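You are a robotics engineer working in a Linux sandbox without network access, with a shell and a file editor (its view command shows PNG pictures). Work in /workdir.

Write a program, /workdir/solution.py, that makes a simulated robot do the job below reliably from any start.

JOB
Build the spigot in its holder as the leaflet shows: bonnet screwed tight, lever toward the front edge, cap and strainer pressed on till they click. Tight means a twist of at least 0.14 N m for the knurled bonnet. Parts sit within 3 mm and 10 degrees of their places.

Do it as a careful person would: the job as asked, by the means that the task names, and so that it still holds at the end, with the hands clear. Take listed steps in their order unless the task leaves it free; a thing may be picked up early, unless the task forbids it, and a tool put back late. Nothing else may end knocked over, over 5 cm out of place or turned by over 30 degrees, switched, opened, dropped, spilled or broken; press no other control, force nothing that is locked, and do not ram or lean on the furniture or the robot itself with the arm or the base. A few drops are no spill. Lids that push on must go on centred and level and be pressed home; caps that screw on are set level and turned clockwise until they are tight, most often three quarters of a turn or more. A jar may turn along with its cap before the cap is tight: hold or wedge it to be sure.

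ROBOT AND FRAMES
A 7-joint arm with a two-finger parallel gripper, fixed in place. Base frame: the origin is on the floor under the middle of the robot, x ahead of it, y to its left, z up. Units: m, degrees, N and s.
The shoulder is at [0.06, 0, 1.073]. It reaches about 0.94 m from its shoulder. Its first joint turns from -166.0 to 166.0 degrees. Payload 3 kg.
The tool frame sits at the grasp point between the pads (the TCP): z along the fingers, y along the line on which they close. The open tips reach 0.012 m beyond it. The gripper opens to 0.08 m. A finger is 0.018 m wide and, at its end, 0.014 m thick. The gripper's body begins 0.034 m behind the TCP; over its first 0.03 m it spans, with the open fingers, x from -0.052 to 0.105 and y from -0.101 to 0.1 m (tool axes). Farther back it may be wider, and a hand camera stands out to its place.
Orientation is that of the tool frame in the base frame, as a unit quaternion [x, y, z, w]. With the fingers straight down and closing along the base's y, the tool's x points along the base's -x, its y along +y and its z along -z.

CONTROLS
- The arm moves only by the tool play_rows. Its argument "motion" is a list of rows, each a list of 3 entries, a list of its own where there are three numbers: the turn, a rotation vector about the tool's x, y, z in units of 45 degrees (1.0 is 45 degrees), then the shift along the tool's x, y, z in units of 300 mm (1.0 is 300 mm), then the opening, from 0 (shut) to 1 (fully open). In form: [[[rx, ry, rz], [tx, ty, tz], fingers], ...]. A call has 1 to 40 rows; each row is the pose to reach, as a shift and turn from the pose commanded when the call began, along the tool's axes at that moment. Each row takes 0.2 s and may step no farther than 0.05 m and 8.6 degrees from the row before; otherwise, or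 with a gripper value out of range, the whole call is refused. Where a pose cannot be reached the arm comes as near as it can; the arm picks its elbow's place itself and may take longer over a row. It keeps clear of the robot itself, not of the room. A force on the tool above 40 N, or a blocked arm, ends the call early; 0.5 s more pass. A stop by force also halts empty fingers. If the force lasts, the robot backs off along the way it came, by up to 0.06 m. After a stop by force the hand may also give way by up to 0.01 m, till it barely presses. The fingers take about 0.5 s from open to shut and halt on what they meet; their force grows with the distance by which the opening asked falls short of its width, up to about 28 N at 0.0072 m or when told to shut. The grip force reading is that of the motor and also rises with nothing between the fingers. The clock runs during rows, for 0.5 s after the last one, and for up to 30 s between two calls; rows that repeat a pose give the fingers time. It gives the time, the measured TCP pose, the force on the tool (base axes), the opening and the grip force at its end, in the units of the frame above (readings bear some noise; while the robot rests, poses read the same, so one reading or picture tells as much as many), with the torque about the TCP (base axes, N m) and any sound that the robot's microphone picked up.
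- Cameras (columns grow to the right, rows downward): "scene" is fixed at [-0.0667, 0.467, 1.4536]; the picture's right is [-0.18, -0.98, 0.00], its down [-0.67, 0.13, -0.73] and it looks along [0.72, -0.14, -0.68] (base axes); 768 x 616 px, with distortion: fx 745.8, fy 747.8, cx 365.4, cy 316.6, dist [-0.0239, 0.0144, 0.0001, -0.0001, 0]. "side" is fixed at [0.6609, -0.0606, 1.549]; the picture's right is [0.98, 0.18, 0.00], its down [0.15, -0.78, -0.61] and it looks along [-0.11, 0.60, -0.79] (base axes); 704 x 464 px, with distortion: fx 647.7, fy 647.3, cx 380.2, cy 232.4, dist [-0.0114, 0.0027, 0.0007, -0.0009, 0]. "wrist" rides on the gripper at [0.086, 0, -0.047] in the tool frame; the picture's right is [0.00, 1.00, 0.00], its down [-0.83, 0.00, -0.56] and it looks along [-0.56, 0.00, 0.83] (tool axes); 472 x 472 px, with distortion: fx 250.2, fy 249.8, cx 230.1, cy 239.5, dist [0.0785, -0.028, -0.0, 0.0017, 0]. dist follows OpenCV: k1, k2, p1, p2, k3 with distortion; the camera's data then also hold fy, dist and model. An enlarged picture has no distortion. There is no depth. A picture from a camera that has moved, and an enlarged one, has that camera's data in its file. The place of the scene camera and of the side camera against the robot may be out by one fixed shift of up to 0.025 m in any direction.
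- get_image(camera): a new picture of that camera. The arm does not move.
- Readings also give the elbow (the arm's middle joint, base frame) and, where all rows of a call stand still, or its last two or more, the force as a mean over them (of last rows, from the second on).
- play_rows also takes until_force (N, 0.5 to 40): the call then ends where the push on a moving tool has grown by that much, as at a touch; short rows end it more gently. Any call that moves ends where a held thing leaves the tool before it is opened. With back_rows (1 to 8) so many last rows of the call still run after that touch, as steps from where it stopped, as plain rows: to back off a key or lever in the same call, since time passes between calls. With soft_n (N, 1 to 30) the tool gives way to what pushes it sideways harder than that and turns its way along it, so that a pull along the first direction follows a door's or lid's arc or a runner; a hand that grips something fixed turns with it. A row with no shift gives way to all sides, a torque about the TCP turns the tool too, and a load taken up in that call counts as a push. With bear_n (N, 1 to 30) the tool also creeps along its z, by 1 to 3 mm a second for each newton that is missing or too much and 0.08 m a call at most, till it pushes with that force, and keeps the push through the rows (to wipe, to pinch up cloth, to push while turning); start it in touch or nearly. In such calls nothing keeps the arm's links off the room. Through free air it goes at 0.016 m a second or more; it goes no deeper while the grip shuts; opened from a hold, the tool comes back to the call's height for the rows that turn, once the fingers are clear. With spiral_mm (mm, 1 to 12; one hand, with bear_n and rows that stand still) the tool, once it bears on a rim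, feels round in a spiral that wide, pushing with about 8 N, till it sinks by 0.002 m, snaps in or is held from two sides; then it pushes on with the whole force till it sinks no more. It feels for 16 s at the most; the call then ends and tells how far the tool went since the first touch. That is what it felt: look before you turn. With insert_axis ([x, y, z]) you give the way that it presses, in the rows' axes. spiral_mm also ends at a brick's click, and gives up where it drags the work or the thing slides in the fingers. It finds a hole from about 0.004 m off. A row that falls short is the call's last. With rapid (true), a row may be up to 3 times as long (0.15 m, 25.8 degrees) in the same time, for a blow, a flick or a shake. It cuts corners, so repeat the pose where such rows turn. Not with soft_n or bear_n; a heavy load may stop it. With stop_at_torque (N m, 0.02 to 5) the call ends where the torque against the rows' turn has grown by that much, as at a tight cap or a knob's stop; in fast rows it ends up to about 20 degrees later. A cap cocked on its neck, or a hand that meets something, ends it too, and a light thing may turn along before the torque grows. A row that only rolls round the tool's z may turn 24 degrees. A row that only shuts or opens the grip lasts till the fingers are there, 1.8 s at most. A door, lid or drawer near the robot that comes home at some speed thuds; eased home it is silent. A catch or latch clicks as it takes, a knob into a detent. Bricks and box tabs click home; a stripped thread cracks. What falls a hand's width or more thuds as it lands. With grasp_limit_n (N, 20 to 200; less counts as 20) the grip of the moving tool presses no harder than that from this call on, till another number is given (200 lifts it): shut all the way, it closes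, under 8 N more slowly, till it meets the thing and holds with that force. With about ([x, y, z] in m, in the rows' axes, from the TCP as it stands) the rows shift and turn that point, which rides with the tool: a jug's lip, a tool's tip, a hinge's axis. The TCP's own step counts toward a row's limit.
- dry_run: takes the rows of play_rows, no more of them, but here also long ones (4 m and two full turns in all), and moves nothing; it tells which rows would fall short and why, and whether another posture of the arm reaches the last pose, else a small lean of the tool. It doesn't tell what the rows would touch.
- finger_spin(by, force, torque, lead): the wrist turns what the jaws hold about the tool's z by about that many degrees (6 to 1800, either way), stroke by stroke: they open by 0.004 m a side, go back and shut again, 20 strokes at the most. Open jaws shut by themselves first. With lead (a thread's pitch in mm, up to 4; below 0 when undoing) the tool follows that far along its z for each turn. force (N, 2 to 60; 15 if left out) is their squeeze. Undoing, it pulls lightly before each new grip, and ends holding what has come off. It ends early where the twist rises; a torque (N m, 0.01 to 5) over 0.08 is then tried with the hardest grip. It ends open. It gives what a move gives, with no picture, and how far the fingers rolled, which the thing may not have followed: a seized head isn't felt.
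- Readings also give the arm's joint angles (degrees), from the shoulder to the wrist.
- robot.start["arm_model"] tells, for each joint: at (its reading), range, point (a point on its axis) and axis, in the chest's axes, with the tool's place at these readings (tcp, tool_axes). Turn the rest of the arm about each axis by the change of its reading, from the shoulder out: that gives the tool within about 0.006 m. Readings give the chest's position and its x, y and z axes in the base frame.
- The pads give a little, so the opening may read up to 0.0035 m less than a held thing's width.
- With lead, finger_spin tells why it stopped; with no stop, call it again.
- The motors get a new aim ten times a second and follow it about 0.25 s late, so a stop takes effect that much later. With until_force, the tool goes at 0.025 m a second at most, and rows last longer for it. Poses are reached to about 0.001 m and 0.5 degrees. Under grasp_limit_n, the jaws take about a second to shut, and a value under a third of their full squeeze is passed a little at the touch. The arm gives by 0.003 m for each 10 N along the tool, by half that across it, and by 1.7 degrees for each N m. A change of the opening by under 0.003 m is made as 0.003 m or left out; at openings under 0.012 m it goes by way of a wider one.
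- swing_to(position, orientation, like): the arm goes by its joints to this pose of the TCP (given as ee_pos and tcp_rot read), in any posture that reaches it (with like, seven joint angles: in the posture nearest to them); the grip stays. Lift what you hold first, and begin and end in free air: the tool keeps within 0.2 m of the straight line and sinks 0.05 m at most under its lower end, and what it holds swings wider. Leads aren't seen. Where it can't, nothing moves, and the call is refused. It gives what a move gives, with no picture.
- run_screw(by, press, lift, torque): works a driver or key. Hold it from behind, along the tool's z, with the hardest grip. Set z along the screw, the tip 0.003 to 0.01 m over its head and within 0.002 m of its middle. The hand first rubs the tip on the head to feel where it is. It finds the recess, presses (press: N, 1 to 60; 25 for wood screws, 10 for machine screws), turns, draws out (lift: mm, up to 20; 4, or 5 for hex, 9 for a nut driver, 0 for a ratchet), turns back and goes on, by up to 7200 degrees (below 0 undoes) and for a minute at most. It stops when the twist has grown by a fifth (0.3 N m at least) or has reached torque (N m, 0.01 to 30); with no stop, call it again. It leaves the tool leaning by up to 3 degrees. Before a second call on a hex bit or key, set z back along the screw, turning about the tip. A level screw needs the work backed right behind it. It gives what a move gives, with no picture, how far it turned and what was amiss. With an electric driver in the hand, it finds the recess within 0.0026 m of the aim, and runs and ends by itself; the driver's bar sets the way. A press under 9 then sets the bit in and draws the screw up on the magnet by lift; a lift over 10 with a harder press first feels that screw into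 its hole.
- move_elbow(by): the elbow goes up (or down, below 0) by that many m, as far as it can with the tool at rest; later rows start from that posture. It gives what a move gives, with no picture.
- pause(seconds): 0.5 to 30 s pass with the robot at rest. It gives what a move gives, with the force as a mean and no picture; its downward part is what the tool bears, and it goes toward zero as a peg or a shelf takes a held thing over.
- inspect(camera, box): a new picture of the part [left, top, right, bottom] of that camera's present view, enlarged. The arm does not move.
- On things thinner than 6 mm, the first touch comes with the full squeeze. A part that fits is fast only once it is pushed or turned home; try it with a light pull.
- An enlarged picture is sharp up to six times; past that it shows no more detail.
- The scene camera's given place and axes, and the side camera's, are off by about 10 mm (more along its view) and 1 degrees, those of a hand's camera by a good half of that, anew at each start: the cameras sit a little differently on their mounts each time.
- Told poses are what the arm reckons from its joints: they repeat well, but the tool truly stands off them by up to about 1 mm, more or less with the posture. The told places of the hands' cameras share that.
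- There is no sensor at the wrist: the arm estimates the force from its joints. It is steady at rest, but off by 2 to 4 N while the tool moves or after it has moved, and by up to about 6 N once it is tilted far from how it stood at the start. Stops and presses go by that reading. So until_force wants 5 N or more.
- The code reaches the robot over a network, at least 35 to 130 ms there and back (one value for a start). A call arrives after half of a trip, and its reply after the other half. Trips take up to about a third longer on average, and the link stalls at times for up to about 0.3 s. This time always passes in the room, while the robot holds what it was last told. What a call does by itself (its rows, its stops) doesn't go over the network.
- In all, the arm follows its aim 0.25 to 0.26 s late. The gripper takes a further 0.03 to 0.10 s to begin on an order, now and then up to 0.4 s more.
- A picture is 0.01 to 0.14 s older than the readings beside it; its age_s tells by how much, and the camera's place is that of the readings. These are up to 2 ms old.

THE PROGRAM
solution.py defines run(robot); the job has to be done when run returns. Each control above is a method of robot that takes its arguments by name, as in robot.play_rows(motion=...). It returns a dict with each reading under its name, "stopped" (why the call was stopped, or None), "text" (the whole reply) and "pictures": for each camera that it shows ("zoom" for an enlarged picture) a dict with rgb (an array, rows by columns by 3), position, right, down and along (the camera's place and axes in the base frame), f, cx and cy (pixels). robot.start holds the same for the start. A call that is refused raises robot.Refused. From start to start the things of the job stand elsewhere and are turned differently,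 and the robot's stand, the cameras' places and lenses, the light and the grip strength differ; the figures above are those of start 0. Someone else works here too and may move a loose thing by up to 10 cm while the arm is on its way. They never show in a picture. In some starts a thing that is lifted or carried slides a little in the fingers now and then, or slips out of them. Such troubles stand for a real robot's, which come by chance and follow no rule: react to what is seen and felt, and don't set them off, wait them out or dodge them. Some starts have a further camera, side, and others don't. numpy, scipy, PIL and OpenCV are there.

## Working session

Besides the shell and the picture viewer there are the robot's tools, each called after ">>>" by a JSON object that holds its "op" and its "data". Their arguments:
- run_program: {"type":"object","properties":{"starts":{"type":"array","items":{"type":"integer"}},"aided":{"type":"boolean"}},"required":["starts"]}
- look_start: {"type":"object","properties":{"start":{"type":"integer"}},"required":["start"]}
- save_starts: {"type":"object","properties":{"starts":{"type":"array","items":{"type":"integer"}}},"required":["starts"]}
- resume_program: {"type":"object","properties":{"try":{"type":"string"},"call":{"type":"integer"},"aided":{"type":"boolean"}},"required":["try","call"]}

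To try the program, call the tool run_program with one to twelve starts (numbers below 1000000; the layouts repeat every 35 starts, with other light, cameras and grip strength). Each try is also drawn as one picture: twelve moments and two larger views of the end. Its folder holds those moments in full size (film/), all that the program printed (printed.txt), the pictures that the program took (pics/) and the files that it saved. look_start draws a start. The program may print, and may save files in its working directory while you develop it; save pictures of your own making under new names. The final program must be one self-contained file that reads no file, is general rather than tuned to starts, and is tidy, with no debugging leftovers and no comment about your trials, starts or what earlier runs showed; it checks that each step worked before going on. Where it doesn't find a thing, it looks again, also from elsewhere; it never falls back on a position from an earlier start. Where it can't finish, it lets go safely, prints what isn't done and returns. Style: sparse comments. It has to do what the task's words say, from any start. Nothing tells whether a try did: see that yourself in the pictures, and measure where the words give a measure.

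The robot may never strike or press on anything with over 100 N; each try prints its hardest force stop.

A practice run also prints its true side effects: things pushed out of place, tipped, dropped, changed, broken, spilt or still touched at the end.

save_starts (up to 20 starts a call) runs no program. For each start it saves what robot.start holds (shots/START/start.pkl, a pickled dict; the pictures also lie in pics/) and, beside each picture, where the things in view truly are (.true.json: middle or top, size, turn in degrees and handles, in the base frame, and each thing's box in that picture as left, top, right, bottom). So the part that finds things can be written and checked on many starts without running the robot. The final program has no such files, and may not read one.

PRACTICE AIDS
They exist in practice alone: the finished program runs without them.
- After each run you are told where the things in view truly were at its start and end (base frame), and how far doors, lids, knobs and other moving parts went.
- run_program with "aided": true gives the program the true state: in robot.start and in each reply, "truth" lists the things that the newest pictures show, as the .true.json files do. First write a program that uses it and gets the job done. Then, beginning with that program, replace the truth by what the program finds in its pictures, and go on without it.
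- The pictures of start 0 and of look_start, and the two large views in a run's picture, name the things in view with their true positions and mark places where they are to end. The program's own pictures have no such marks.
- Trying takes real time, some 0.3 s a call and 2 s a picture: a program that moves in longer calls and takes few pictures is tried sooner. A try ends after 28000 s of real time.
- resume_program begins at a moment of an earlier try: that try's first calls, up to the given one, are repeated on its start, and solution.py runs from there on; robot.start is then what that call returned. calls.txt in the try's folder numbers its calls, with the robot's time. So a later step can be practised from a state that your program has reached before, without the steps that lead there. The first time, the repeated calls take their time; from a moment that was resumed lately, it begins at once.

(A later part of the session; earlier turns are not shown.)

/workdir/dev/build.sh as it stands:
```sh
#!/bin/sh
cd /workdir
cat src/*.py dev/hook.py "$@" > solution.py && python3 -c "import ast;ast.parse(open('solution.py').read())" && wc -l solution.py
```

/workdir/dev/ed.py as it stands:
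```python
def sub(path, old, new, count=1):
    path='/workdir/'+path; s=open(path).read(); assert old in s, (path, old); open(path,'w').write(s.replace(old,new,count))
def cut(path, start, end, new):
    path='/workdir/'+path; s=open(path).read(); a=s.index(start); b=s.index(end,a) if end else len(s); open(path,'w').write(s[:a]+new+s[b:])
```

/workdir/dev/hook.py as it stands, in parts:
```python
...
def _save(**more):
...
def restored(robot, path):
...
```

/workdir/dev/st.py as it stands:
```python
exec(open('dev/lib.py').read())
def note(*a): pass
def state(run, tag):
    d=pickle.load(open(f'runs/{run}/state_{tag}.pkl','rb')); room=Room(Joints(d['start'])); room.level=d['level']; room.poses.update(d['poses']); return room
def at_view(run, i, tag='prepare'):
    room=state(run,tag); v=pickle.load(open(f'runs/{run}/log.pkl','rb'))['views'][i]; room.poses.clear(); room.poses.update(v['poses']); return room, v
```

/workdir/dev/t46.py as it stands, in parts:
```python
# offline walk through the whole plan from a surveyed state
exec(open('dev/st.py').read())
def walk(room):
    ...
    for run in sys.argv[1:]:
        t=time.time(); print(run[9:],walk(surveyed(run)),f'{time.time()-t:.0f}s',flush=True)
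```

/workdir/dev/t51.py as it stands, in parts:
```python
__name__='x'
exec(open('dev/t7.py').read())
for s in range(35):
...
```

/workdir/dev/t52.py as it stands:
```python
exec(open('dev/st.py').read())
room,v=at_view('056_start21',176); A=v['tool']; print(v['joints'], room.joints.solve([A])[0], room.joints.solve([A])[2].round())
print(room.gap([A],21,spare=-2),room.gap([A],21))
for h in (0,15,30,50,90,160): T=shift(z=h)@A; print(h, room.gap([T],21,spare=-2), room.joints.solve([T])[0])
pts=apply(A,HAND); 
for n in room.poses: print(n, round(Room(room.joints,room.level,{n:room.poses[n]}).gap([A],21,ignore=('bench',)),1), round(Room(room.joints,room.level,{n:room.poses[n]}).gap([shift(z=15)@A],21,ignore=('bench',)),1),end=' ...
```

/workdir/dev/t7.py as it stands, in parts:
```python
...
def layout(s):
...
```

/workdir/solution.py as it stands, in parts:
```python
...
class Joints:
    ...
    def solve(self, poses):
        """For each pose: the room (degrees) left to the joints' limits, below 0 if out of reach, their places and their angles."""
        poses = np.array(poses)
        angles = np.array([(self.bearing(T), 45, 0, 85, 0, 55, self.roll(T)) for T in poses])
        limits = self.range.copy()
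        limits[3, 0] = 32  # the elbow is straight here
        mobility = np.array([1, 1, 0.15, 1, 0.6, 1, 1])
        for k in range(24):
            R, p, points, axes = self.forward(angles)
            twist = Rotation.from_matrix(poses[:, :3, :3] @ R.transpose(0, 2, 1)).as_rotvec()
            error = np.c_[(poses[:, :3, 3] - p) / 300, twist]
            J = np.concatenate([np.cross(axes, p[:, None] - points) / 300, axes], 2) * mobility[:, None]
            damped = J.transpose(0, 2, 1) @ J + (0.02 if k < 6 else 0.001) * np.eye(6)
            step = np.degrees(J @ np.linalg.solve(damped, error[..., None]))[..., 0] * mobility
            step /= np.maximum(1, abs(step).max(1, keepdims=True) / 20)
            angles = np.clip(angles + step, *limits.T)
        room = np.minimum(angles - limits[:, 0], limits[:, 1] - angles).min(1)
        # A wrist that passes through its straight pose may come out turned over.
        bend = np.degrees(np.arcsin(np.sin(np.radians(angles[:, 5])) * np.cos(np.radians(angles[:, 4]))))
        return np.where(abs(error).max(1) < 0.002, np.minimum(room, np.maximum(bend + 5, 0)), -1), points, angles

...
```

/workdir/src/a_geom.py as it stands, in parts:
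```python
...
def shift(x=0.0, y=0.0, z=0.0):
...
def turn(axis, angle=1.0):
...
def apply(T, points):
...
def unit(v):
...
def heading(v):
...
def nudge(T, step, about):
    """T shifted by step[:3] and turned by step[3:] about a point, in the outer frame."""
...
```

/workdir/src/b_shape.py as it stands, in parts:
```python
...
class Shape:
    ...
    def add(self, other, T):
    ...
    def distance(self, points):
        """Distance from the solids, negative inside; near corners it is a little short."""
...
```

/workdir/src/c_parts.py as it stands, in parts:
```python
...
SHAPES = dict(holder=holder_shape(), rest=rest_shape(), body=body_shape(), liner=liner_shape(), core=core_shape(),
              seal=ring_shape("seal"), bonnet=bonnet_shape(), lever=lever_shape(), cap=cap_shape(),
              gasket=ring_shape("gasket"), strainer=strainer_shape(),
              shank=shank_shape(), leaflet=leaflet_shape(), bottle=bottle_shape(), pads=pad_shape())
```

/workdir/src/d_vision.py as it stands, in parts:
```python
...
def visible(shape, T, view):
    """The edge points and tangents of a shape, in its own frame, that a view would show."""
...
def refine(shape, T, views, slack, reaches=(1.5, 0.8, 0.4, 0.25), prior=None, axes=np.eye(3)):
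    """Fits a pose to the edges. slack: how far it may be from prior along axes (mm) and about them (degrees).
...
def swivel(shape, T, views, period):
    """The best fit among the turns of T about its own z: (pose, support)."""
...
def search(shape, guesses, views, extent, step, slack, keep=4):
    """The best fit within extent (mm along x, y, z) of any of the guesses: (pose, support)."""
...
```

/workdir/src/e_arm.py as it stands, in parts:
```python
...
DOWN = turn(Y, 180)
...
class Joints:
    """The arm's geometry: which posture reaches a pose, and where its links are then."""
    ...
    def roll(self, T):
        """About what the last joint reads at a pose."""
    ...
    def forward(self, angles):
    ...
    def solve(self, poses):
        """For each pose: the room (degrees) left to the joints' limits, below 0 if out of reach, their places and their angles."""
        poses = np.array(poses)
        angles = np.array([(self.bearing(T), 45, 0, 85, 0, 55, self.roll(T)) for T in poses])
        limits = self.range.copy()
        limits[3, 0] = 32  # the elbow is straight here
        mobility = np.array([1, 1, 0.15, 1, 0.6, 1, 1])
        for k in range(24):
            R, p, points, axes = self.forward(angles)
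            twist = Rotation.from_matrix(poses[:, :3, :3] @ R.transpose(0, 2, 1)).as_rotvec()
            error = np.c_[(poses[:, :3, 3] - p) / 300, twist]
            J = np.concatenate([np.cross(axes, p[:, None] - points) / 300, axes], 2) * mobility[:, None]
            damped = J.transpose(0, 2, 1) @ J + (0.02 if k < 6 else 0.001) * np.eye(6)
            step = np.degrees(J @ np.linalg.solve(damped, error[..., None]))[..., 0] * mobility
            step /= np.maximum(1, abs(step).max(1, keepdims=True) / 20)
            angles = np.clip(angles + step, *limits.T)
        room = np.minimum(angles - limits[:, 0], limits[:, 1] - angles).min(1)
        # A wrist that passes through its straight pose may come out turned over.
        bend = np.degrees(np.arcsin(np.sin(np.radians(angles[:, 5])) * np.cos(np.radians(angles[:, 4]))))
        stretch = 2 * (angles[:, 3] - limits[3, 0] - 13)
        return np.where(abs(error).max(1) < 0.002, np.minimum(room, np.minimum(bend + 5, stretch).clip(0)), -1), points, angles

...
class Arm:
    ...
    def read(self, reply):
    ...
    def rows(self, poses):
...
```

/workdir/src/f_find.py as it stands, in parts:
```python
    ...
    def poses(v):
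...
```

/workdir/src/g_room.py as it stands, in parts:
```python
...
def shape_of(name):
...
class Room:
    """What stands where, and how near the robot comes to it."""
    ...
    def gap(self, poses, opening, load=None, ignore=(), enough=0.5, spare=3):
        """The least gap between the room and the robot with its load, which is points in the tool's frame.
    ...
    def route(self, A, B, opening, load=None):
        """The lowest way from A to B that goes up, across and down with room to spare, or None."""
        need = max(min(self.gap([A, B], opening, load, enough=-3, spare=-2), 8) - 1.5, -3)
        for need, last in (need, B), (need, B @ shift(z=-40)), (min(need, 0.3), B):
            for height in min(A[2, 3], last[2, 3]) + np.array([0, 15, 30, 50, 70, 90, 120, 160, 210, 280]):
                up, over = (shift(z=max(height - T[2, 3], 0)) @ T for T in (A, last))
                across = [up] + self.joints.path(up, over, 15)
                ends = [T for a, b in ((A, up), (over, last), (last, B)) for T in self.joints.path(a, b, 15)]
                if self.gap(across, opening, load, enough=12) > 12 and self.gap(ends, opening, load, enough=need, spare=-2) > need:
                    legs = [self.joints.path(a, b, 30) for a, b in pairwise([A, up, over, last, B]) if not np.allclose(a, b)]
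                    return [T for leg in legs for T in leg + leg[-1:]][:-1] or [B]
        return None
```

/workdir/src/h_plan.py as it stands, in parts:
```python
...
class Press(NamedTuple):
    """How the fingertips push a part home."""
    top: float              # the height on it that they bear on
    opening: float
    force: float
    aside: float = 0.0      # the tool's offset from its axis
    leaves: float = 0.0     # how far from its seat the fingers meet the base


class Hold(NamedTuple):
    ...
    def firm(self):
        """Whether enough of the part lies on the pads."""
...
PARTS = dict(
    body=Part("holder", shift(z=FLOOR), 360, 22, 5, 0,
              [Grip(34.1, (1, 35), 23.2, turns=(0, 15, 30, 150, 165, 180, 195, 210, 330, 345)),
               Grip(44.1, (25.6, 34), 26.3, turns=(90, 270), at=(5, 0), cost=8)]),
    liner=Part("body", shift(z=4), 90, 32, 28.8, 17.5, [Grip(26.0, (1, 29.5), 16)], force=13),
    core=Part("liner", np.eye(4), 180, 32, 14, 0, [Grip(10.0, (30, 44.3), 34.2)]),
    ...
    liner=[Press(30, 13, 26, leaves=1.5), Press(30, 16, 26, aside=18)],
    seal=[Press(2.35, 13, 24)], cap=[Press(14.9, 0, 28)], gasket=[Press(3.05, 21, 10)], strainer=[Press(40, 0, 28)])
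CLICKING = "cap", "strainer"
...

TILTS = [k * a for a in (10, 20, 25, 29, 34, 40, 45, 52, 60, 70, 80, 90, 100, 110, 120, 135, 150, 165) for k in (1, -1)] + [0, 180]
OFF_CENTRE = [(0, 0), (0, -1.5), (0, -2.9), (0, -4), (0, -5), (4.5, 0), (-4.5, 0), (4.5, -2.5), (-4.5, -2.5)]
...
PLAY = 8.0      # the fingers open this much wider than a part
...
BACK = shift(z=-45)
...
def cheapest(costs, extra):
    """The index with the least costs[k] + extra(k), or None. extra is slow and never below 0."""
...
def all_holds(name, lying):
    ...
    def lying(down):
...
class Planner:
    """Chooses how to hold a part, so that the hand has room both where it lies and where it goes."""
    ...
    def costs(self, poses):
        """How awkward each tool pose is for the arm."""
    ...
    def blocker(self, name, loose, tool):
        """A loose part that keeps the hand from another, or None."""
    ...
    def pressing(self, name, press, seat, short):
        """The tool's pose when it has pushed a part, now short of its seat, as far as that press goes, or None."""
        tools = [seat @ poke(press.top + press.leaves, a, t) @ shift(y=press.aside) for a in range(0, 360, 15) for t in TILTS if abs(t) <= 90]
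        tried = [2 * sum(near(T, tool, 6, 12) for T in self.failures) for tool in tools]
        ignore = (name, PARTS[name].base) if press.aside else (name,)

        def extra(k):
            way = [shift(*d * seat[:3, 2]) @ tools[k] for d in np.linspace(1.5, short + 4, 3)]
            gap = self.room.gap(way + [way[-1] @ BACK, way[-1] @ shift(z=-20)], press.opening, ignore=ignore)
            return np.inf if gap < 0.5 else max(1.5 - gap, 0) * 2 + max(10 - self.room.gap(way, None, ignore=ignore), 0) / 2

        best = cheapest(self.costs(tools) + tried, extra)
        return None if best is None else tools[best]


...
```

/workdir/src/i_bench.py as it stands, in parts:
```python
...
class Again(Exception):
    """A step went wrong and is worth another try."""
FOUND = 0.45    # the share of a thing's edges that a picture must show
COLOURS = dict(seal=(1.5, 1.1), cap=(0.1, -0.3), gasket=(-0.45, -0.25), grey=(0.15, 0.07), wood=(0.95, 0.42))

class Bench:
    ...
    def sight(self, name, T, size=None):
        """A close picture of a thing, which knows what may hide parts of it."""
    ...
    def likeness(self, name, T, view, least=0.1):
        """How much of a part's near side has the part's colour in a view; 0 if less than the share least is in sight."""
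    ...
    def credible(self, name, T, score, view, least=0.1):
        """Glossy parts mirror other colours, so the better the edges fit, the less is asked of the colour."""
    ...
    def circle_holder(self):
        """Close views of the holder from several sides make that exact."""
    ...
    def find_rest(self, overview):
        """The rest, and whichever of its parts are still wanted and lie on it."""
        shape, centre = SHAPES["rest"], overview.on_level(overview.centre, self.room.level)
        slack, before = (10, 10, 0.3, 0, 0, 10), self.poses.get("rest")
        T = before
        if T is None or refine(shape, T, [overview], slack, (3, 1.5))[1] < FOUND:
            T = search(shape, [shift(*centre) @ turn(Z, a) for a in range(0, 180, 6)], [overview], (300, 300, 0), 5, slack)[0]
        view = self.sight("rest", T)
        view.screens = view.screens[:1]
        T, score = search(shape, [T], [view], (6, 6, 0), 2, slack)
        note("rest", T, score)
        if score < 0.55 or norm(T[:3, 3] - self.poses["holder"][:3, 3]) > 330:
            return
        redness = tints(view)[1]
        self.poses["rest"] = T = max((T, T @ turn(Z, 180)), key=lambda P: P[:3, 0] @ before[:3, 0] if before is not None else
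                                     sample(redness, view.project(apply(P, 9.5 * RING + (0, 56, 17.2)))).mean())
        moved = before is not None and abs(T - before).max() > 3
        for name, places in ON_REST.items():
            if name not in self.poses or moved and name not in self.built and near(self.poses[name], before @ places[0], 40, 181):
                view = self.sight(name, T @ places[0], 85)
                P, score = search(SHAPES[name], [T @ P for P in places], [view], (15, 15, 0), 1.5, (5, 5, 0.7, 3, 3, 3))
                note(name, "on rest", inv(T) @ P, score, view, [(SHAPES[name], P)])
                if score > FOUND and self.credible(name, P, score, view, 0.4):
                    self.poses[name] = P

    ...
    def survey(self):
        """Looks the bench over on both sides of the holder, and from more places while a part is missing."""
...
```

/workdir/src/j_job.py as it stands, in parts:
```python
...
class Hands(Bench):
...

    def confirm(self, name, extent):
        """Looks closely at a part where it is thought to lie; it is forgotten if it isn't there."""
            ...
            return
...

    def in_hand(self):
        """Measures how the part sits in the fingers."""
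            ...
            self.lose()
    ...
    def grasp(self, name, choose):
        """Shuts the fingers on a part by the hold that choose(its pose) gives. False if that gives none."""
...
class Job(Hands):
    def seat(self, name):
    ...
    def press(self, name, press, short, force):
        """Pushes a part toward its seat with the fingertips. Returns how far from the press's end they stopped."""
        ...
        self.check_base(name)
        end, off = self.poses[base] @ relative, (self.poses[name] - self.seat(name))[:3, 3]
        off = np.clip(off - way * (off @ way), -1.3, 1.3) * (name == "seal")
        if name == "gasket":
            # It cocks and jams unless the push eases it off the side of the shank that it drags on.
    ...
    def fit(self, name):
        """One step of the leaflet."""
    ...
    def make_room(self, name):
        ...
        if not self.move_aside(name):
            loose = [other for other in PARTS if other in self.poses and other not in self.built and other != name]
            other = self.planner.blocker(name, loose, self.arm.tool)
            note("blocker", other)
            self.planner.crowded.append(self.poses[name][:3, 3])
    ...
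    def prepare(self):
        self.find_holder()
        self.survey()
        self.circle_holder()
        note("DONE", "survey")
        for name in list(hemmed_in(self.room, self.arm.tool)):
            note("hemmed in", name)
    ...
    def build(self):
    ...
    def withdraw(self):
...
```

View /workdir/v/m1.png

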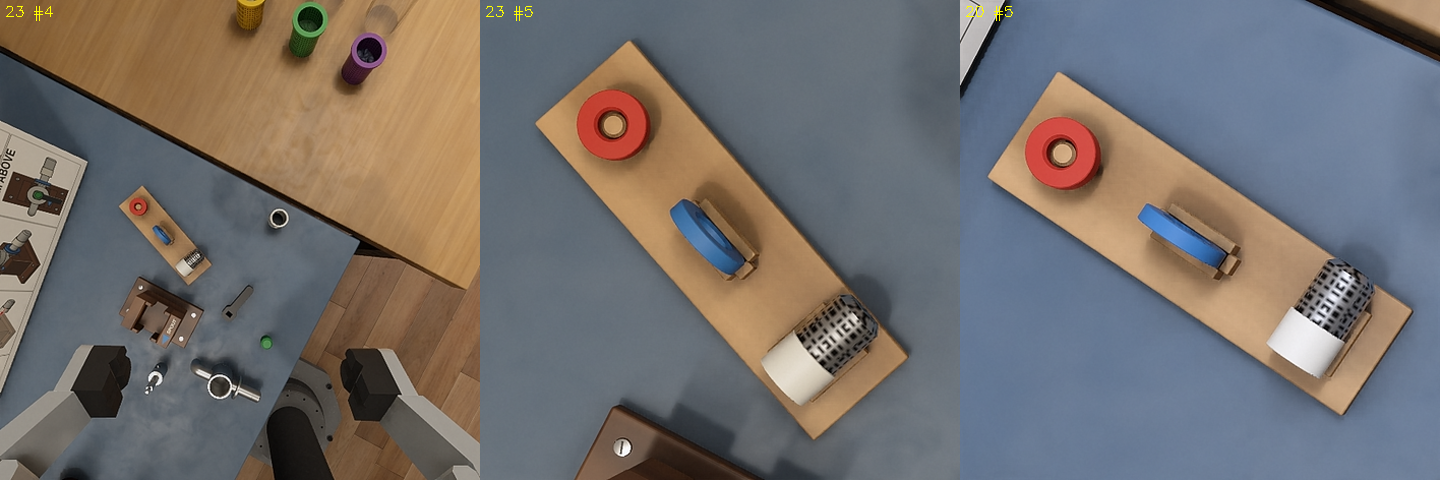

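```bash
cd /workdir && python3 - <<'E'
exec(open('dev/ed.py').read())
sub('src/j_job.py','''        self.survey()
        self.circle_holder()
''','''        self.circle_holder()
        self.survey()
''')
sub('src/i_bench.py','wood=(0.95, 0.42)','rest=(0.95, 0.42)')
sub('src/i_bench.py','''        if score < 0.55 or norm(T[:3, 3] - self.poses["holder"][:3, 3]) > 330:
            return
''','''        if not self.credible("rest", T, score, view) or norm(T[:3, 3] - self.poses["holder"][:3, 3]) > 330:
            return
''')
cut('src/j_job.py','    def confirm(self, name, extent):','    def in_hand(self):','''    def refit(self, name, extent):
        """Looks closely at a thing where it is thought to lie. Returns how far off it is, or None if it isn't there."""
        shape, before = SHAPES[name], self.poses[name]
        view = self.sight(name, before, 2 * shape.radius + 2 * extent + 6)
        if len(visible(shape, before, view)[0]) < 15:
            return 0
        upright = abs(before[2, 2]) > 0.999
        wobble = 0.2 if upright else 3
        slack = 5, 5, 0.5, wobble, wobble, 6
        stayed, moved = refine(shape, before, [view], slack), search(shape, [before], [view], (extent, extent, 0), 1.5, slack, keep=6)
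        note("   stayed", stayed[1], (inv(before) @ stayed[0])[:3, 3], "moved", moved[1], (inv(before) @ moved[0])[:3, 3])
        T = max((stayed[0], stayed[1] + 0.04), moved, key=lambda fit: fit[1] * self.likeness(name, fit[0], view))[0]
        T, score = swivel(shape, T, [view], PARTS[name].period if name in PARTS else 0)
        note(name, "lies", T, score, "change", inv(before) @ T, view, [(shape, T)])
        if not self.credible(name, T, score, view):
            return None
        T = nudge(T, np.r_[0, 0, 0, np.degrees(np.cross(T[:3, 2] * T[2, 2], Z)) * upright], apply(T, shape.middle))
        self.poses[name] = shift(z=max(self.room.level - apply(T, shape.corners)[:, 2].min(), 0)) @ T
        return norm((T - before)[:3, 3])

    def confirm(self, name, extent):
        """Refits a part, and if it has shifted, what lies beside it. It is forgotten if it isn't there."""
        off = self.refit(name, extent)
        if name in self.built:
            return
        place = self.poses[name][:3, 3]
        if off is None:
            if norm(self.last_seen.get(name, 0) - place) < 15:
                self.fallen.add(name)
            self.last_seen[name] = self.poses.pop(name)[:3, 3]
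            raise Again(f"the {name} is not where it was")
        for other in ("rest", *self.loose(name)) if off > 1.2 and extent > 5 else ():
            if other in self.poses and SHAPES[other].distance(apply(inv(self.poses[other]), place[None]))[0] < 55:
                self.refit(other, extent)

    def loose(self, but):
        return [name for name in PARTS if name in self.poses and name not in self.built and name != but]

''')
sub('src/j_job.py','''            loose = [other for other in PARTS if other in self.poses and other not in self.built and other != name]
            other = self.planner.blocker(name, loose, self.arm.tool)
''','''            other = self.planner.blocker(name, self.loose(name), self.arm.tool)
''')
sub('src/j_job.py','''        end, off = self.poses[base] @ relative, (self.poses[name] - self.seat(name))[:3, 3]
        off = np.clip(off - way * (off @ way), -1.3, 1.3) * (name == "seal")
''','''        end, off = self.poses[base] @ relative, (self.poses[name] - self.seat(name))[:3] @ (0, 0, press.top, 1)
        off = np.clip(off - way * (off @ way), -press.follow, press.follow)
''')
sub('src/h_plan.py','''    leaves: float = 0.0     # how far from its seat the fingers meet the base
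''','''    leaves: float = 0.0     # how far from its seat the fingers meet the base
    follow: float = 0.0     # how far they go aside to meet a part that sits askew
''')
sub('src/h_plan.py','''    seal=[Press(2.35, 13, 24)], cap=[Press(14.9, 0, 28)], gasket=[Press(3.05, 21, 10)], strainer=[Press(40, 0, 28)])''',
'''    seal=[Press(2.35, 13, 24, follow=1.3)], cap=[Press(14.9, 0, 28)],
    gasket=[Press(3.05, 21, 10)], strainer=[Press(40, 0, 28, follow=9)])''')
E
cat dev/t7.py | head -40; cat > dev/t54.py <<'E'
# offline walk on true layouts with noise
__name__='x'
exec(open('dev/t7.py').read()); exec(open('dev/t46.py').read().replace("exec(open('dev/st.py').read())",""))
def note(*a): pass
rng=np.random.default_rng(int(sys.argv[1]))
for s in map(int,sys.argv[2:]):
    room=layout(s)
    for n in room.poses:
        if n in PARTS or n=='rest': room.poses[n]=shift(*rng.normal(0,0.5,3)*(1,1,0.5))@room.poses[n]
    t=time.time(); print(s,walk(room),f'{time.time()-t:.0f}s',flush=True)
E
export OMP_NUM_THREADS=1; (timeout 560 python3 dev/t54.py 1 20 22 25 14 21 4 17 26 27 28 29 > /tmp/a.txt 2>&1 &) ; timeout 560 python3 dev/t54.py 1 30 31 32 33 34 23 24 8 13 15 5 > /tmp/b.txt 2>&1; sleep 5; cat /tmp/a.txt /tmp/b.txt
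```

```text
exec(open('dev/lib.py').read()); exec(open('dev/truth.py').read())
import json
def note(*a): pass
def layout(s):
    things={}
    for f in glob.glob(f'shots/{s}/pics/*.true.json'):
        for t in json.load(open(f))['things']: things[t['name']+(str(t['yaw']) if 'bottle' in t['name'] else '')]=t
    d=pickle.load(open(f'shots/{s}/start.pkl','rb')); room=Room(Joints(d)); room.poses.update(truth_poses(list(things.values())))
    bs=[t for t in things.values() if 'bottle' in t['name']]
    KN={0:(593.6,473.3,-45),1:(435,556.6,0),4:(771.8,85.4,-45),5:(535.3,503.3,0),7:(384.6,555.4,0),8:(535.7,505,0)}
    if s in KN: H=shift(*KN[s][:2],740)@turn(Z,KN[s][2])
    elif bs:
        yaw=-45 if any(round(t['yaw']) in(-70,-45,-20) for t in bs) else 0; b=bs[0]
        H=shift(b['centre'][0]*1000,b['centre'][1]*1000,740)@turn(Z,yaw)@shift(312,5-85*round((b['yaw']-yaw)/25))
    else:
        pic=d['pictures']['scene']; v=View(pic,told_pose(pic)); rest=room.poses.get('rest',room.poses.get('liner'))
        sp=min(holder_spots(v,room.joints.shoulder),key=lambda p:np.linalg.norm(p-rest[:3,3]))
        H=search(SHAPES['holder'],[shift(*sp)@turn(Z,a) for a in (0,-45)],[v],(30,30,0),2,(10,10,0,0,0,0))[0]
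    room.poses['holder']=H
    for k in(-1,0,1): room.poses[f'bottle {k}']=H@shift(-312,-5+85*k)
    if 'spigot leaflet' in things: L=things['spigot leaflet']; room.poses['leaflet']=shift(L['centre'][0]*1000,L['centre'][1]*1000,740)@turn(Z,L['yaw'])@shift(y=-96)
    if 'stem seal' in things and 'shank gasket' in things:
        g,sl=(np.array(things[k]['centre'])*1000 for k in('shank gasket','stem seal')); room.poses['rest']=shift(g[0],g[1],740)@turn(Z,heading(sl-g)-90)
    if 'rest' in room.poses:
        for n,P in ON_REST.items(): room.poses[n]=room.poses['rest']@P[0]
    return room
if __name__=='__main__':
  for s in map(int,sys.argv[1:]):
    room=layout(s)
    if room is None: print(s,'no bottles'); continue
    pl=Planner(room); out=[]; t=time.time()
    for n,p in PARTS.items():
        seat=room.poses[p.base]@p.seat
        if n in room.poses:
            r=pl.plan(n,room.poses[n],seat,DOWN)
            if r is None: out.append(f'{n} NONE')
            else:
                T=r[0]@r[1]; del room.poses[n]; g,drop=pl.deliver(n,seat,inv(r[1]),r.width); g=g@r[1]
                out.append(f'{n[:3]} {between(-Z,T[:3,2]):.0f}>{between(-Z,g[:3,2]):.0f}'+('' if r.width==p.grips[0].width else f'w{r.width:.0f}')+('' if drop==p.drop else f'd{drop:.0f}'))
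        else: out.append(f'{n[:3]} ?')
20 ASIDE seal 34|bod 0>0|lin 10>10 p0 p0|cor 0>0|sea 0>0 p0|bon 0>0|lev 10>10|cap 0>0 p0|gas 30>20w6 p20|str 3>5d2 p0 21s
22 ASIDE gasket 30|ASIDE seal 40|ASIDE gasket 0|ASIDE core 0|ASIDE strainer 7|bod 0>0|lin 0>0 p0 p0|cor 0>0|sea 0>0 p0|bon 0>0|lev 0>0w62|cap 0>0 p0|gas 20>28 p36|str 10>14 p15 40s
25 ASIDE seal 40|ASIDE strainer 7|bod 0>0|lin 0>0 p0 p0|cor 0>0|sea 0>0 p0|bon 0>0|lev 0>0|cap 0>0 p0|gas 30>36 p25|str 10>11 p0 23s
14 bod 0>0|lin 0>0 p0 p0|cor 0>0|sea 34>34 p0|bon 0>0|lev 0>0|cap 0>0 p0|gas 20>28 p20|str 3>5d2 p0 31s
21 ASIDE seal 25|ASIDE gasket 15|ASIDE strainer 7|bod 0>0|lin 34>34 p0 p0|cor 0>0|sea 0>0 p0|bon 0>0|lev 25>25|cap 0>0 p0|gas 25>28 p36|str 10>14 p15 42s
4 STUCK seal|ASIDE strainer 7|bod 0>0|lin 0>0 p0 p0|cor 0>0|STUCK seal p0|bon 0>0|lev 0>0w12|cap 0>0 p0|gas 25>28 p25|str 10>11 p0 23s
17 ASIDE core 0|ASIDE gasket 45|ASIDE seal 40|bod 0>0|lin 0>0 p0 p0|cor 0>0|sea 0>0 p0|bon 0>0|lev 0>0|cap 10>10 p0|gas 15>20w6 p25|str 7>46 p10 32s
26 bod 0>0|lin 0>0 p0 p0|cor 0>0|sea 0>0 p0|bon 0>0|lev 0>0|cap 0>0 p0|gas 0>25w6 p20|str 13>11 p0 16s
27 bod 0>0|lin 10>10 p0 p0|cor 0>0|sea 0>0 p0|bon 10>10|lev 10>10w12|cap 10>10 p0|gas 0>20w6 p20|str 13>11 p0 19s
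28 bod 0>0|lin 0>0 p0 p0|cor 10>10|sea 20>20 p0|bon 10>10|lev 10>10w62|cap 0>0 p0|gas 30>20w6 p20|str 3>5d2 p0 32s
29 bod 0>0|lin 0>0 p0 p0|cor 0>0|sea 20>20 p0|bon 0>0|lev 10>10|cap 0>0 p0|gas 0>15w6 p20|str 13>11 p0 14s
30 bod 0>0|lin 0>0 p0 p0|cor 0>0|sea 20>20 p0|bon 0>0|lev 0>0|cap 0>0 p0|gas 0>20w6 p20|str 13>11 p0 23s
31 STUCK bonnet|ASIDE gasket 15|bod 20>20|lin 0>0 p0 p0|cor 0>0|sea 25>25 p0|STUCK bonnet|lev 0>0w62|cap 0>0 p0|gas 25>22 p25|str 13>11 p15 132s
32 ASIDE seal 40|ASIDE strainer 7|bod 0>0|lin 0>0 p0 p0|cor 10>10|sea 0>0 p0|bon 20>20|lev 0>0w12|cap 0>0 p0|gas 25>32 p36|str 20>32 p15 39s
33 bod 10>10|lin 0>0 p0 p0|cor 0>0|sea 20>20 p0|bon 0>0|lev 0>0|cap 0>0 p0|gas 10>14 p20|str 3>5d2 p0 29s
34 ASIDE strainer 7|bod 0>0|lin 10>10 p0 p0|cor 0>0|sea 20>20 p0|bon 10>10|lev 0>0|cap 0>0 p0|gas 10>18d22 p25|str 20>28 p0 44s
23 bod 0>0|lin 0>0 p0 p0|cor 0>0|sea 10>10 p0|bon 0>0|lev 10>10w12|cap 0>0 p0|gas 0>20w6 p20|str 13>11 p0 16s
24 bod 10>10|lin 0>0 p0 p0|cor 0>0|sea 0>0 p0|bon 10>10|lev 10>10|cap 0>0 p0|gas 0>20w6 p20|str 13>11 p0 30s
8 ASIDE strainer 7|bod 0>0|lin 0>0 p0 p0|cor 0>0|sea 25>25 p0|bon 0>0|lev 0>0|cap 0>0 p0|gas 20>28 p25|str 10>11 p0 27s
13 bod 0>0|lin 10>10 p0 p0|cor 0>0|sea 10>10 p0|bon 0>0|lev 0>0|cap 0>0 p0|gas 20>28 p25|str 13>11 p15 53s
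15 ASIDE seal 29|ASIDE strainer 7|bod 10>10|lin 0>0 p0 p0|cor 0>0|sea 0>0 p0|bon 10>10|lev 20>20|cap 0>0 p0|gas 20>28 p25|str 20>28 p0 43s
5 ASIDE strainer 7|bod 0>0|lin 0>0 p0 p0|cor 0>0|sea 25>25 p0|bon 10>10|lev 0>0|cap 20>20 p0|gas 20>28 p25|str 10>11 p0 45s
```

```bash
cd /workdir && cat > dev/t55.py <<'E'
__name__='x'
exec(open('dev/t7.py').read())
for s,name in ((4,'seal'),(31,'bonnet'),(20,'seal'),(22,'seal'),(17,'seal'),(25,'seal')):
    room=layout(s); pl=Planner(room); T=room.poses[name]; H=room.poses['holder']
    print(s,name,T[:3,3].round(),'reach',norm((T[:3,3]-room.joints.shoulder)[:2]).round(),'in holder',(inv(H)@T)[:3,3].round(), {n:round(shape_of(n).distance(apply(inv(P),T[:3,3][None]))[0]) for n,P in room.poses.items() if n!=name and shape_of(n).distance(apply(inv(P),T[:3,3][None]))[0]<110})
    hs=list(all_holds(name,T)); P=np.array([h.lying@h.grasp for h in hs]); lean=np.degrees(np.arccos(-P[:,2,2])); sl=room.joints.solve(P)[0]
    for L in sorted(set(lean.round())):
        if L>66: break
        k=np.flatnonzero((lean.round()==L)&(sl>=0)); 
        if not len(k): continue
        k=k[np.argsort(-sl[k])][:8]; out=[]
        for i in k:
            h=hs[i]; best=-99
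            for x,z in OFF_CENTRE:
                g=h.lying@h.grasp@shift(x,0,z)
                if h._replace(grasp=h.grasp@shift(x,0,z)).firm(): best=max(best,room.gap([g@shift(z=-d) for d in (0,12,25,45)],h.width+PLAY,spare=-2,enough=-9))
            out.append(f'{sl[i]:.0f}/{best:.1f}')
        print('   lean',L,' '.join(out))
E
OMP_NUM_THREADS=1 python3 dev/t55.py
```

```text
4 seal [941.  47. 755.] reach 882.0 in holder [147.  92.  15.] {'gasket': 41, 'strainer': 57, 'rest': 2}
   lean 34.0 0/-5.1 0/-4.9 0/2.8 0/2.6 0/-99.0 0/-99.0 0/-99.0 0/-99.0
   lean 40.0 2/-99.0 2/-99.0 0/2.3 0/-16.1 0/-16.1 0/1.6 0/-16.1 0/-16.1
   lean 45.0 6/-99.0 6/-99.0 5/-11.7 5/-26.2 2/-99.0 2/-99.0 0/-2.9 0/-26.2
   lean 52.0 1/-40.0 1/-33.4 1/-41.4 1/-37.1 0/-40.0 0/-40.0 0/-40.0 0/-40.0
   lean 60.0 0/-53.6 0/-53.6 0/-53.6 0/-53.6 0/-8.3 0/-25.9 0/-56.4 0/-56.4
31 bonnet [425. 710. 740.] reach 798.0 in holder [ 1. 72.  0.] {'seal': 72, 'gasket': 81, 'strainer': 91, 'holder': 16, 'rest': 60}
   lean 0.0 0/2.0 0/-1.3 0/-6.4 0/-7.9 0/-8.0 0/-7.7 0/-2.9 0/-0.4
   lean 10.0 30/-3.2 29/-2.5 29/-2.5 29/-5.4 29/-4.6 28/-6.9 28/-8.8 28/-8.2
   lean 20.0 34/-7.2 34/-7.9 34/-7.9 34/-10.3 33/-7.9 33/-7.9 33/-7.4 33/-9.1
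   lean 25.0 34/-8.8 33/-8.5 33/-8.5 33/-11.2 33/-10.2 33/-10.2 30/-7.8 30/-7.8
   lean 29.0 31/-7.9 30/-7.9 30/-10.9 30/-8.1 30/-8.1 30/-10.6 30/-9.9 29/-9.9
   lean 34.0 32/-7.9 31/-7.9 31/-9.8 31/-10.1 29/-9.8 29/-15.4 26/-9.1 26/-10.9
   lean 40.0 31/-9.2 31/-14.8 30/-9.7 30/-27.7 30/-8.0 29/-8.0 21/-11.7 21/-14.8
   lean 45.0 28/-24.7 28/-9.1 28/-37.7 28/-12.0 26/-7.6 26/-8.5 17/-14.6 17/-24.7
   lean 52.0 24/-38.2 24/-9.2 23/-51.1 23/-14.3 21/-6.8 21/-9.4 12/-15.4 12/-38.2
   lean 60.0 18/-65.4 18/-15.2 18/-52.8 18/-10.8 16/-6.7 16/-13.6 6/-52.8 6/-15.2
20 seal [580. 697. 755.] reach 870.0 in holder [145. 142.  15.] {'gasket': 41, 'strainer': 57, 'rest': 2}
   lean 25.0 0/-99.0 0/-99.0
   lean 29.0 0/4.0 0/4.0 0/-4.4 0/4.0 0/4.0 0/0.9 0/-99.0 0/-99.0
   lean 30.0 0/-6.3 0/-6.3 0/-6.3 0/-2.5 0/-2.1 0/-2.5 0/-9.4 0/-9.4
   lean 34.0 12/-99.0 12/-99.0 11/2.6 11/-4.9 9/-99.0 7/-4.9 5/-99.0 5/-99.0
   lean 40.0 16/-99.0 15/-16.1 13/-16.1 13/2.3 13/-99.0 13/-99.0 13/-99.0 13/-99.0
   lean 45.0 13/-99.0 13/-99.0 12/-2.9 12/-26.2 10/-26.2 10/-99.0 9/-37.4 8/-99.0
   lean 52.0 8/-5.0 8/-41.4 8/-41.4 6/-4.6 6/-40.0 6/-40.0 6/-40.0 6/-41.4
   lean 60.0 6/-56.4 5/-4.6 5/-56.4 5/-53.6 4/-2.0 4/-53.6 0/-53.6 0/-53.6
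22 seal [934. -56. 755.] reach 876.0 in holder [115. 116.  15.] {'gasket': 41, 'strainer': 57, 'holder': 83, 'rest': 2}
   lean 29.0 0/-10.4 0/-7.5 0/4.0 0/4.0 0/-99.0 0/-99.0 0/-99.0 0/-99.0
   lean 34.0 2/-99.0 2/-99.0 0/2.8 0/-12.2 0/-4.9 0/2.9 0/-11.0 0/-5.4
   lean 40.0 12/-99.0 12/-99.0 11/0.4 10/-16.1 9/-99.0 8/-16.1 3/-99.0 3/-99.0
   lean 45.0 11/-99.0 10/-26.2 8/-26.2 8/-10.5 8/-99.0 8/-99.0 6/-21.9 6/-37.4
   lean 52.0 4/-41.4 2/-40.0 2/-0.7 2/-41.4 1/-41.4 0/-0.1 0/-40.0 0/-40.0
   lean 60.0 0/-53.6 0/-53.6 0/-53.6 0/-53.6 0/-53.6 0/-53.6 0/-6.9 0/-2.6
17 seal [748. 547. 755.] reach 879.0 in holder [ 82. 299.  15.] {'gasket': 41, 'strainer': 57, 'rest': 2}
   lean 34.0 0/-4.9 0/-4.9 0/-4.9 0/2.9 0/2.8 0/-99.0 0/-99.0 0/-99.0
   lean 40.0 8/-99.0 8/-99.0 6/-6.0 6/-16.1 2/-99.0 2/-99.0 1/1.6 1/-16.1
   lean 45.0 9/-26.2 9/-14.2 9/-99.0 9/-99.0 5/-99.0 5/-99.0 3/-3.0 3/-26.2
   lean 52.0 0/-40.0 0/-40.0 0/-40.0 0/-40.0 0/-40.0 0/0.5 0/-2.4 0/-17.6
   lean 60.0 0/-53.6 0/-53.6 0/-53.6 0/-53.6 0/-53.6 0/-2.0 0/-24.9 0/-27.0
25 seal [546. 725. 755.] reach 873.0 in holder [111. 120.  15.] {'gasket': 41, 'strainer': 57, 'holder': 79, 'rest': 2}
   lean 29.0 0/-10.7 0/1.3 0/4.0 0/4.0 0/-99.0 0/-99.0 0/-99.0 0/-99.0
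   lean 30.0 0/-6.3 0/-10.3 0/-2.5 0/-2.1 0/-9.4 0/-10.7 0/-3.0 0/-4.0
   lean 34.0 6/-99.0 6/-99.0 6/-99.0 6/-99.0 5/2.8 5/-4.9 4/2.9 4/-12.2
   lean 40.0 15/-99.0 14/-99.0 14/-99.0 14/-16.1 13/1.6 13/-16.1 8/0.4 8/-99.0
   lean 45.0 9/-26.2 9/-1.9 9/-99.0 9/-99.0 9/-37.4 8/-26.2 8/-99.0 8/-99.0
   lean 52.0 5/-41.4 5/-5.1 5/-41.4 4/-40.0 4/-3.7 4/-40.0 2/-40.0 2/-23.8
   lean 60.0 1/-10.7 1/-56.4 0/-53.6 0/-53.6 0/-53.6 0/-53.6 0/-4.9 0/-53.6
```

```bash
cd /workdir && python3 - <<'E'
exec(open('dev/ed.py').read())
sub('src/e_arm.py','''        stretch = 2 * (angles[:, 3] - limits[3, 0] - 13)
        return np.where(abs(error).max(1) < 0.002, np.minimum(room, np.minimum(bend + 5, stretch).clip(0)), -1), points, angles''',
'''        return np.where(abs(error).max(1) < 0.002, np.minimum(room, np.maximum(bend + 5, 0)), -1), points, angles''')
cut('src/h_plan.py','            gap = self.room.gap(way + [way[-1] @ BACK','        best = cheapest(self.costs(tools) + tried','''            away = [way[-1] @ BACK, way[-1] @ shift(z=-20)]
            gap = self.room.gap(way + away, press.opening, ignore=ignore)
            if gap < 0.5:
                return np.inf
            stretched = max(20 - self.room.joints.solve(away)[0].min(), 0)
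            return max(1.5 - gap, 0) * 2 + max(10 - self.room.gap(way, None, ignore=ignore), 0) / 2 + stretched / 5

''')
cut('src/g_room.py','        for need, last in (need, B)','                across = [up]','''        for need, last, inward in (need, B, 0), (need, B @ shift(z=-40), 0), (need, B, 0.5), (min(need, 0.3), B, 0):
            for height in min(A[2, 3], last[2, 3]) + np.array([0, 15, 30, 50, 70, 90, 120, 160, 210, 280]):
                up, over = (shift(*max(height - T[2, 3], 0) * (Z + inward * unit((self.joints.shoulder - T[:3, 3]) * (1, 1, 0)))) @ T
                            for T in (A, last))
''')
E
cat >> dev/t52.py <<'E'
print(); B=shift(385.3,379.8,1050)@turn(Z,100)@DOWN; w=room.route(A,B,21); print(None if w is None else len(w)); w=room.route(A,shift(-8,-1,0)@A,21); print(None if w is None else len(w))
E
export OMP_NUM_THREADS=1; python3 dev/t52.py | tail -2; (timeout 560 python3 dev/t54.py 2 4 17 22 25 > /tmp/a.txt 2>&1 &) ; timeout 560 python3 dev/t54.py 2 31 31 20 21 > /tmp/b.txt 2>&1; sleep 5; cat /tmp/a.txt /tmp/b.txt
```

```text
18
5
4 ASIDE seal 34|bod 0>0|lin 0>0 p0 p0|cor 0>0|sea 0>0 p0|bon 0>0|lev 0>0w12|cap 0>0 p0|gas 30>36 p25|str 3>5d2 p0 27s
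17 bod 0>0|lin 0>0 p0 p0|cor 0>0|sea 34>34 p0|bon 0>0|lev 0>0|cap 10>10 p0|gas 30>20w6 p25|str 7>46 p0 33s
22 ASIDE seal 34|ASIDE core 0|ASIDE strainer 7|bod 0>0|lin 0>0 p0 p0|cor 0>0|sea 0>0 p0|bon 0>0|lev 0>0w62|cap 0>0 p0|gas 20>25 p36|str 10>11 p15 31s
25 ASIDE seal 34|ASIDE strainer 7|bod 0>0|lin 0>0 p0 p0|cor 0>0|sea 0>0 p0|bon 0>0|lev 0>0|cap 0>0 p0|gas 20>28 p25|str 10>11 p0 31s
31 STUCK bonnet|bod 20>20|lin 0>0 p0 p0|cor 0>0|sea 20>20 p0|STUCK bonnet|lev 0>0w62|cap 0>0 p0|gas 18>11 p25|str 13>11 p15 146s
31 STUCK bonnet|bod 20>20|lin 0>0 p0 p0|cor 0>0|sea 20>20 p0|STUCK bonnet|lev 0>0w62|cap 0>0 p0|gas 18>11d22 p25|str 13>11 p15 144s
20 ASIDE seal 29|bod 0>0|lin 10>10 p0 p0|cor 0>0|sea 0>0 p0|bon 0>0|lev 10>10|cap 0>0 p0|gas 30>20w6 p20|str 3>5d2 p0 24s
21 ASIDE seal 20|ASIDE gasket 15|bod 0>0|lin 29>29 p0 p0|cor 0>0|sea 0>0 p0|bon 0>0|lev 20>20|cap 0>0 p0|gas 25>25 p36|str 3>5d2 p15 44s
```

```bash
cd /workdir && cat > dev/t56.py <<'E'
__name__='x'
exec(open('dev/t7.py').read())
s,name=31,'bonnet'
room=layout(s); pl=Planner(room); T=room.poses[name]; H=room.poses['holder']; print(H[:3,3],heading(H[:3,0]),room.joints.shoulder, {n:(inv(H)@P)[:2,3].round().tolist() for n,P in room.poses.items()})
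hs=list(all_holds(name,T)); P=np.array([h.lying@h.grasp for h in hs]); lean=np.degrees(np.arccos(-P[:,2,2])); sl=room.joints.solve(P)[0]; rows=[]
for i in np.flatnonzero((sl>0)&(lean<50)):
    h=hs[i]
    for x,z in OFF_CENTRE:
        g=h.lying@h.grasp@shift(x,0,z); way=[g@shift(z=-d) for d in (0,12,25,45)]
        if h._replace(grasp=h.grasp@shift(x,0,z)).firm(): rows.append((room.gap(way,h.width+PLAY,spare=-2,enough=-9),i,x,z))
for gap,i,x,z in sorted(rows,reverse=True)[:14]:
    h=hs[i]; g=h.lying@h.grasp@shift(x,0,z); way=[g@shift(z=-d) for d in (0,12,25,45)]
    per={n:round(Room(room.joints,room.level,{n:Q}).gap(way,h.width+PLAY,ignore=('bench',),spare=-2,enough=-9),1) for n,Q in room.poses.items()}
    print('%.1f lean %.0f slack %s closing %.0f roll %.0f'%(gap,lean[i],room.joints.solve(way)[0].round(),heading((inv(H)@g)[:3,1]),room.joints.roll(g)),x,z,{n:v for n,v in per.items() if v<8})
E
OMP_NUM_THREADS=1 python3 dev/t56.py
```

```text
[424.3776142  638.14379798 740.        ] 0.0 [5.9900e+01 1.0000e-01 1.0731e+03] {'body': [-209.0, -28.0], 'liner': [-93.0, -137.0], 'core': [-54.0, -214.0], 'seal': [85.0, 84.0], 'lever': [20.0, -215.0], 'gasket': [85.0, 28.0], 'bonnet': [1.0, 72.0], 'cap': [61.0, -207.0], 'strainer': [69.0, -28.0], 'holder': [0.0, 0.0], 'bottle -1': [-312.0, -90.0], 'bottle 0': [-312.0, -5.0], 'bottle 1': [-312.0, 80.0], 'rest': [85.0, 28.0]}
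4.0 lean 0 slack [-1. -1. -1.  4.] closing -176 roll -31 -4.5 0 {'bonnet': np.float64(4.0), 'holder': np.float64(4.6)}
4.0 lean 0 slack [-1. -1.  0.  5.] closing -176 roll -31 -4.5 -2.5 {'bonnet': np.float64(4.0), 'holder': np.float64(7.1)}
4.0 lean 0 slack [-1. -1. -1.  4.] closing -11 roll -196 4.5 -2.5 {'bonnet': np.float64(4.0), 'holder': np.float64(4.6)}
4.0 lean 0 slack [-1. -1. -1.  4.] closing 169 roll -16 -4.5 0 {'bonnet': np.float64(4.0), 'holder': np.float64(4.6)}
4.0 lean 0 slack [-1. -1. -1.  4.] closing 169 roll -16 -4.5 -2.5 {'bonnet': np.float64(4.0), 'holder': np.float64(4.6)}
4.0 lean 0 slack [ 3.  6.  8. 11.] closing -11 roll -196 0 -5 {'bonnet': np.float64(4.0), 'holder': np.float64(4.5)}
4.0 lean 0 slack [ 3.  6.  8. 11.] closing 169 roll -16 0 -5 {'bonnet': np.float64(4.0), 'holder': np.float64(4.5)}
4.0 lean 0 slack [ 1.  5.  7. 10.] closing -176 roll -31 0 0 {'bonnet': np.float64(4.0), 'holder': np.float64(4.4)}
4.0 lean 0 slack [ 2.  5.  8. 10.] closing -176 roll -31 0 -1.5 {'bonnet': np.float64(4.0), 'holder': np.float64(4.4)}
4.0 lean 0 slack [ 2.  6.  8. 10.] closing -176 roll -31 0 -2.9 {'bonnet': np.float64(4.0), 'holder': np.float64(4.4)}
4.0 lean 0 slack [ 3.  6.  8. 11.] closing -176 roll -31 0 -4 {'bonnet': np.float64(4.0), 'holder': np.float64(5.0)}
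4.0 lean 0 slack [ 3.  6.  8. 11.] closing -176 roll -31 0 -5 {'bonnet': np.float64(4.0), 'holder': np.float64(5.1)}
4.0 lean 0 slack [ 3.  6.  8. 11.] closing -161 roll -46 0 -5 {'bonnet': np.float64(4.0), 'holder': np.float64(4.5)}
3.5 lean 0 slack [ 2.  6.  8. 10.] closing -11 roll -196 0 -4 {'bonnet': np.float64(4.0), 'holder': np.float64(3.5)}
```

>>> {"op": "look_start", "data": {"start": 31}}

```text
time_s: 0.0
ee_pos: [0.3875, 0.0658, 1.0719]
tcp_rot: [-0.001, 1.0, 0.0, -0.001]
wrist_force: [0.0, 0.0, 0.0]
moment: [0.0, 0.0, 0.0]
opening: 0.08
grasp_force: 0.1
joint angles: [18.4, -39.4, -6.5, 154.7, -4.6, 64.7, 15.3]
elbow: [-0.067, -0.0522, 1.369]
chest position: [-0.0001, 0.0001, 1.0731]
chest axes: [[1.0, 0.0, 0.0], [0.0, 1.0, 0.0], [0.0, 0.0, 1.0]]
pictures: runs/057_start31/pics/000_scene.png, runs/057_start31/pics/000_wrist.png, runs/057_start31/pics/000_side.png
```

```bash
cd /workdir && cat > dev/t57.py <<'E'
exec(open('dev/st.py').read())
for run in ['056_start21','056_start22','056_start25','056_start17','045_start4','047_start4']:
    try: d=pickle.load(open(f'runs/{run}/log.pkl','rb'))
    except Exception: continue
    J=Joints(d['start']); rows=[]
    for v in d['views']:
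        if v['tool'] is None: continue
        q=np.array([v['joints']]); R,p,pts,_=J.forward(q); e=p[0]-v['tool'][:3,3]; out=unit(pts[0,5]-J.shoulder)
        if q[0,3]<50: rows.append((q[0,3],e@out,norm(e),J.solve([v['tool']])[2][0,3]))
    rows=np.array(sorted(rows)); print(run,J.range[3],[r.round(1).tolist() for r in rows[::max(1,len(rows)//5)]])
q=np.array([[0,60,0,a,0,60,0] for a in range(20,50,3)],float); pts=J.forward(q)[2]; print([(a,round(norm(p[4]-J.shoulder),1),round(norm(p[5]-J.shoulder),1)) for a,p in zip(q[:,3],pts)])
E
OMP_NUM_THREADS=1 python3 dev/t57.py
```

```text
056_start21 [  6. 174.] [[33.9, -0.7, 1.1, 32.0], [33.9, -0.7, 1.0, 32.0], [33.9, -0.7, 1.0, 32.0], [35.5, -0.9, 1.3, 33.1], [47.8, -0.6, 1.3, 48.6], [49.9, -0.7, 1.1, 48.7]]
056_start22 [  6. 174.] [[34.1, 0.6, 1.3, 35.0], [34.4, 1.0, 1.6, 35.7], [45.2, 0.5, 1.6, 44.9], [46.5, 0.7, 1.0, 48.0], [48.6, 0.4, 1.1, 49.3], [49.8, 0.3, 0.8, 49.0]]
056_start25 [  6. 174.] [[45.1, 1.0, 1.5, 47.1], [46.8, 1.4, 1.7, 47.8], [47.6, 1.1, 1.5, 48.6], [47.9, 0.8, 1.6, 46.1], [48.2, 0.5, 2.2, 46.3], [49.3, 1.6, 1.8, 50.3]]
056_start17 [  6. 174.] [[39.5, -1.1, 1.2, 36.0], [40.8, -1.0, 1.1, 37.8], [40.8, -0.9, 1.1, 37.9], [43.6, -1.1, 1.5, 43.1], [45.0, -0.8, 1.0, 45.8], [46.5, -0.6, 0.8, 46.2], [47.8, -0.5, 0.9, 48.3]]
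045_start4 [  6. 174.] [[48.7, -0.7, 0.7, 50.3]]
047_start4 [  6. 174.] [[41.9, -1.4, 1.4, 40.5], [43.6, -1.4, 1.4, 42.5], [44.4, -0.4, 1.3, 45.5], [45.4, -0.9, 1.0, 44.5], [46.9, -0.5, 1.1, 48.1]]
[(np.float64(20.0), np.float64(718.1), np.float64(718.1)), (np.float64(23.0), np.float64(719.0), np.float64(719.0)), (np.float64(26.0), np.float64(719.3), np.float64(719.3)), (np.float64(29.0), np.float64(719.2), np.float64(719.2)), (np.float64(32.0), np.float64(718.6), np.float64(718.6)), (np.float64(35.0), np.float64(717.5), np.float64(717.5)), (np.float64(38.0), np.float64(715.9), np.float64(715.9)), (np.float64(41.0), np.float64(713.8), np.float64(713.8)), (np.float64(44.0), np.float64(711.3), np.float64(711.3)), (np.float64(47.0), np.float64(708.2), np.float64(708.2))]
```

```bash
cd /workdir && sed -i 's/for a in (10, 20, 25, 29, 34/for a in (4, 10, 15, 20, 25, 29, 34/' src/h_plan.py && export OMP_NUM_THREADS=1; (timeout 560 python3 dev/t54.py 3 31 31 31 > /tmp/a.txt 2>&1 &) ; timeout 560 python3 dev/t54.py 4 31 31 4 20 > /tmp/b.txt 2>&1; sleep 5; cat /tmp/a.txt /tmp/b.txt
cat > dev/run_h1.py <<'E'


def run(robot):
    import glob
    for path in glob.glob('/workdir/runs/056_start*/state_cap.pkl'):
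        d = _pk.load(open(path, 'rb')); call = d['call']
        log = _pk.load(open(path.replace('state_cap', 'log'), 'rb'))['views']
        last = [v for v in log if v['call'] == call]
        if last and abs(np.array(last[-1]['joints']) - robot.start['joint angles']).max() < 0.5: break
    print(path); job = restored(robot, path)
    try:
        job.build()
        print('OK', job.doubts)
    except Exception as e:
        note('FAILED', _tb.format_exc()); print('FAILED', repr(e))
    try:
        job.withdraw()
    finally:
        _save(he=job.arm.eye_error, poses=job.poses, start=robot.start)
E
dev/build.sh dev/run_h1.py
```

```text
31 ASIDE bonnet 4|bod 20>20|lin 0>0 p4 p0|cor 0>0|sea 20>20 p0|bon 0>0|lev 0>0w62|cap 0>0 p0|gas 18>11 p25|str 13>11 p15 45s
31 ASIDE bonnet 4|bod 20>20|lin 0>0 p4 p0|cor 0>0|sea 20>20 p0|bon 0>0|lev 0>0w62|cap 0>0 p0|gas 18>11d22 p25|str 13>11 p15 42s
31 ASIDE bonnet 4|bod 20>20|lin 0>0 p4 p0|cor 0>0|sea 20>20 p0|bon 0>0|lev 0>0w62|cap 0>0 p0|gas 18>11 p25|str 13>11 p15 42s
31 ASIDE bonnet 4|bod 20>20|lin 0>0 p4 p0|cor 0>0|sea 20>20 p0|bon 0>0|lev 0>0w62|cap 0>0 p0|gas 18>11d22 p25|str 13>11 p15 43s
31 ASIDE bonnet 4|bod 20>20|lin 0>0 p4 p0|cor 0>0|sea 20>20 p0|bon 0>0|lev 0>0w62|cap 0>0 p0|gas 18>11 p25|str 13>11 p15 45s
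4 ASIDE seal 34|bod 0>0|lin 0>0 p4 p0|cor 4>4|sea 0>0 p0|bon 0>0|lev 0>0w12|cap 0>0 p0|gas 30>36 p25|str 3>5d2 p0 23s
20 ASIDE seal 29|bod 0>0|lin 4>4 p4 p0|cor 0>0|sea 0>0 p0|bon 0>0|lev 10>10|cap 0>0 p0|gas 30>20w6 p20|str 3>5d2 p0 21s
2219 solution.py
```

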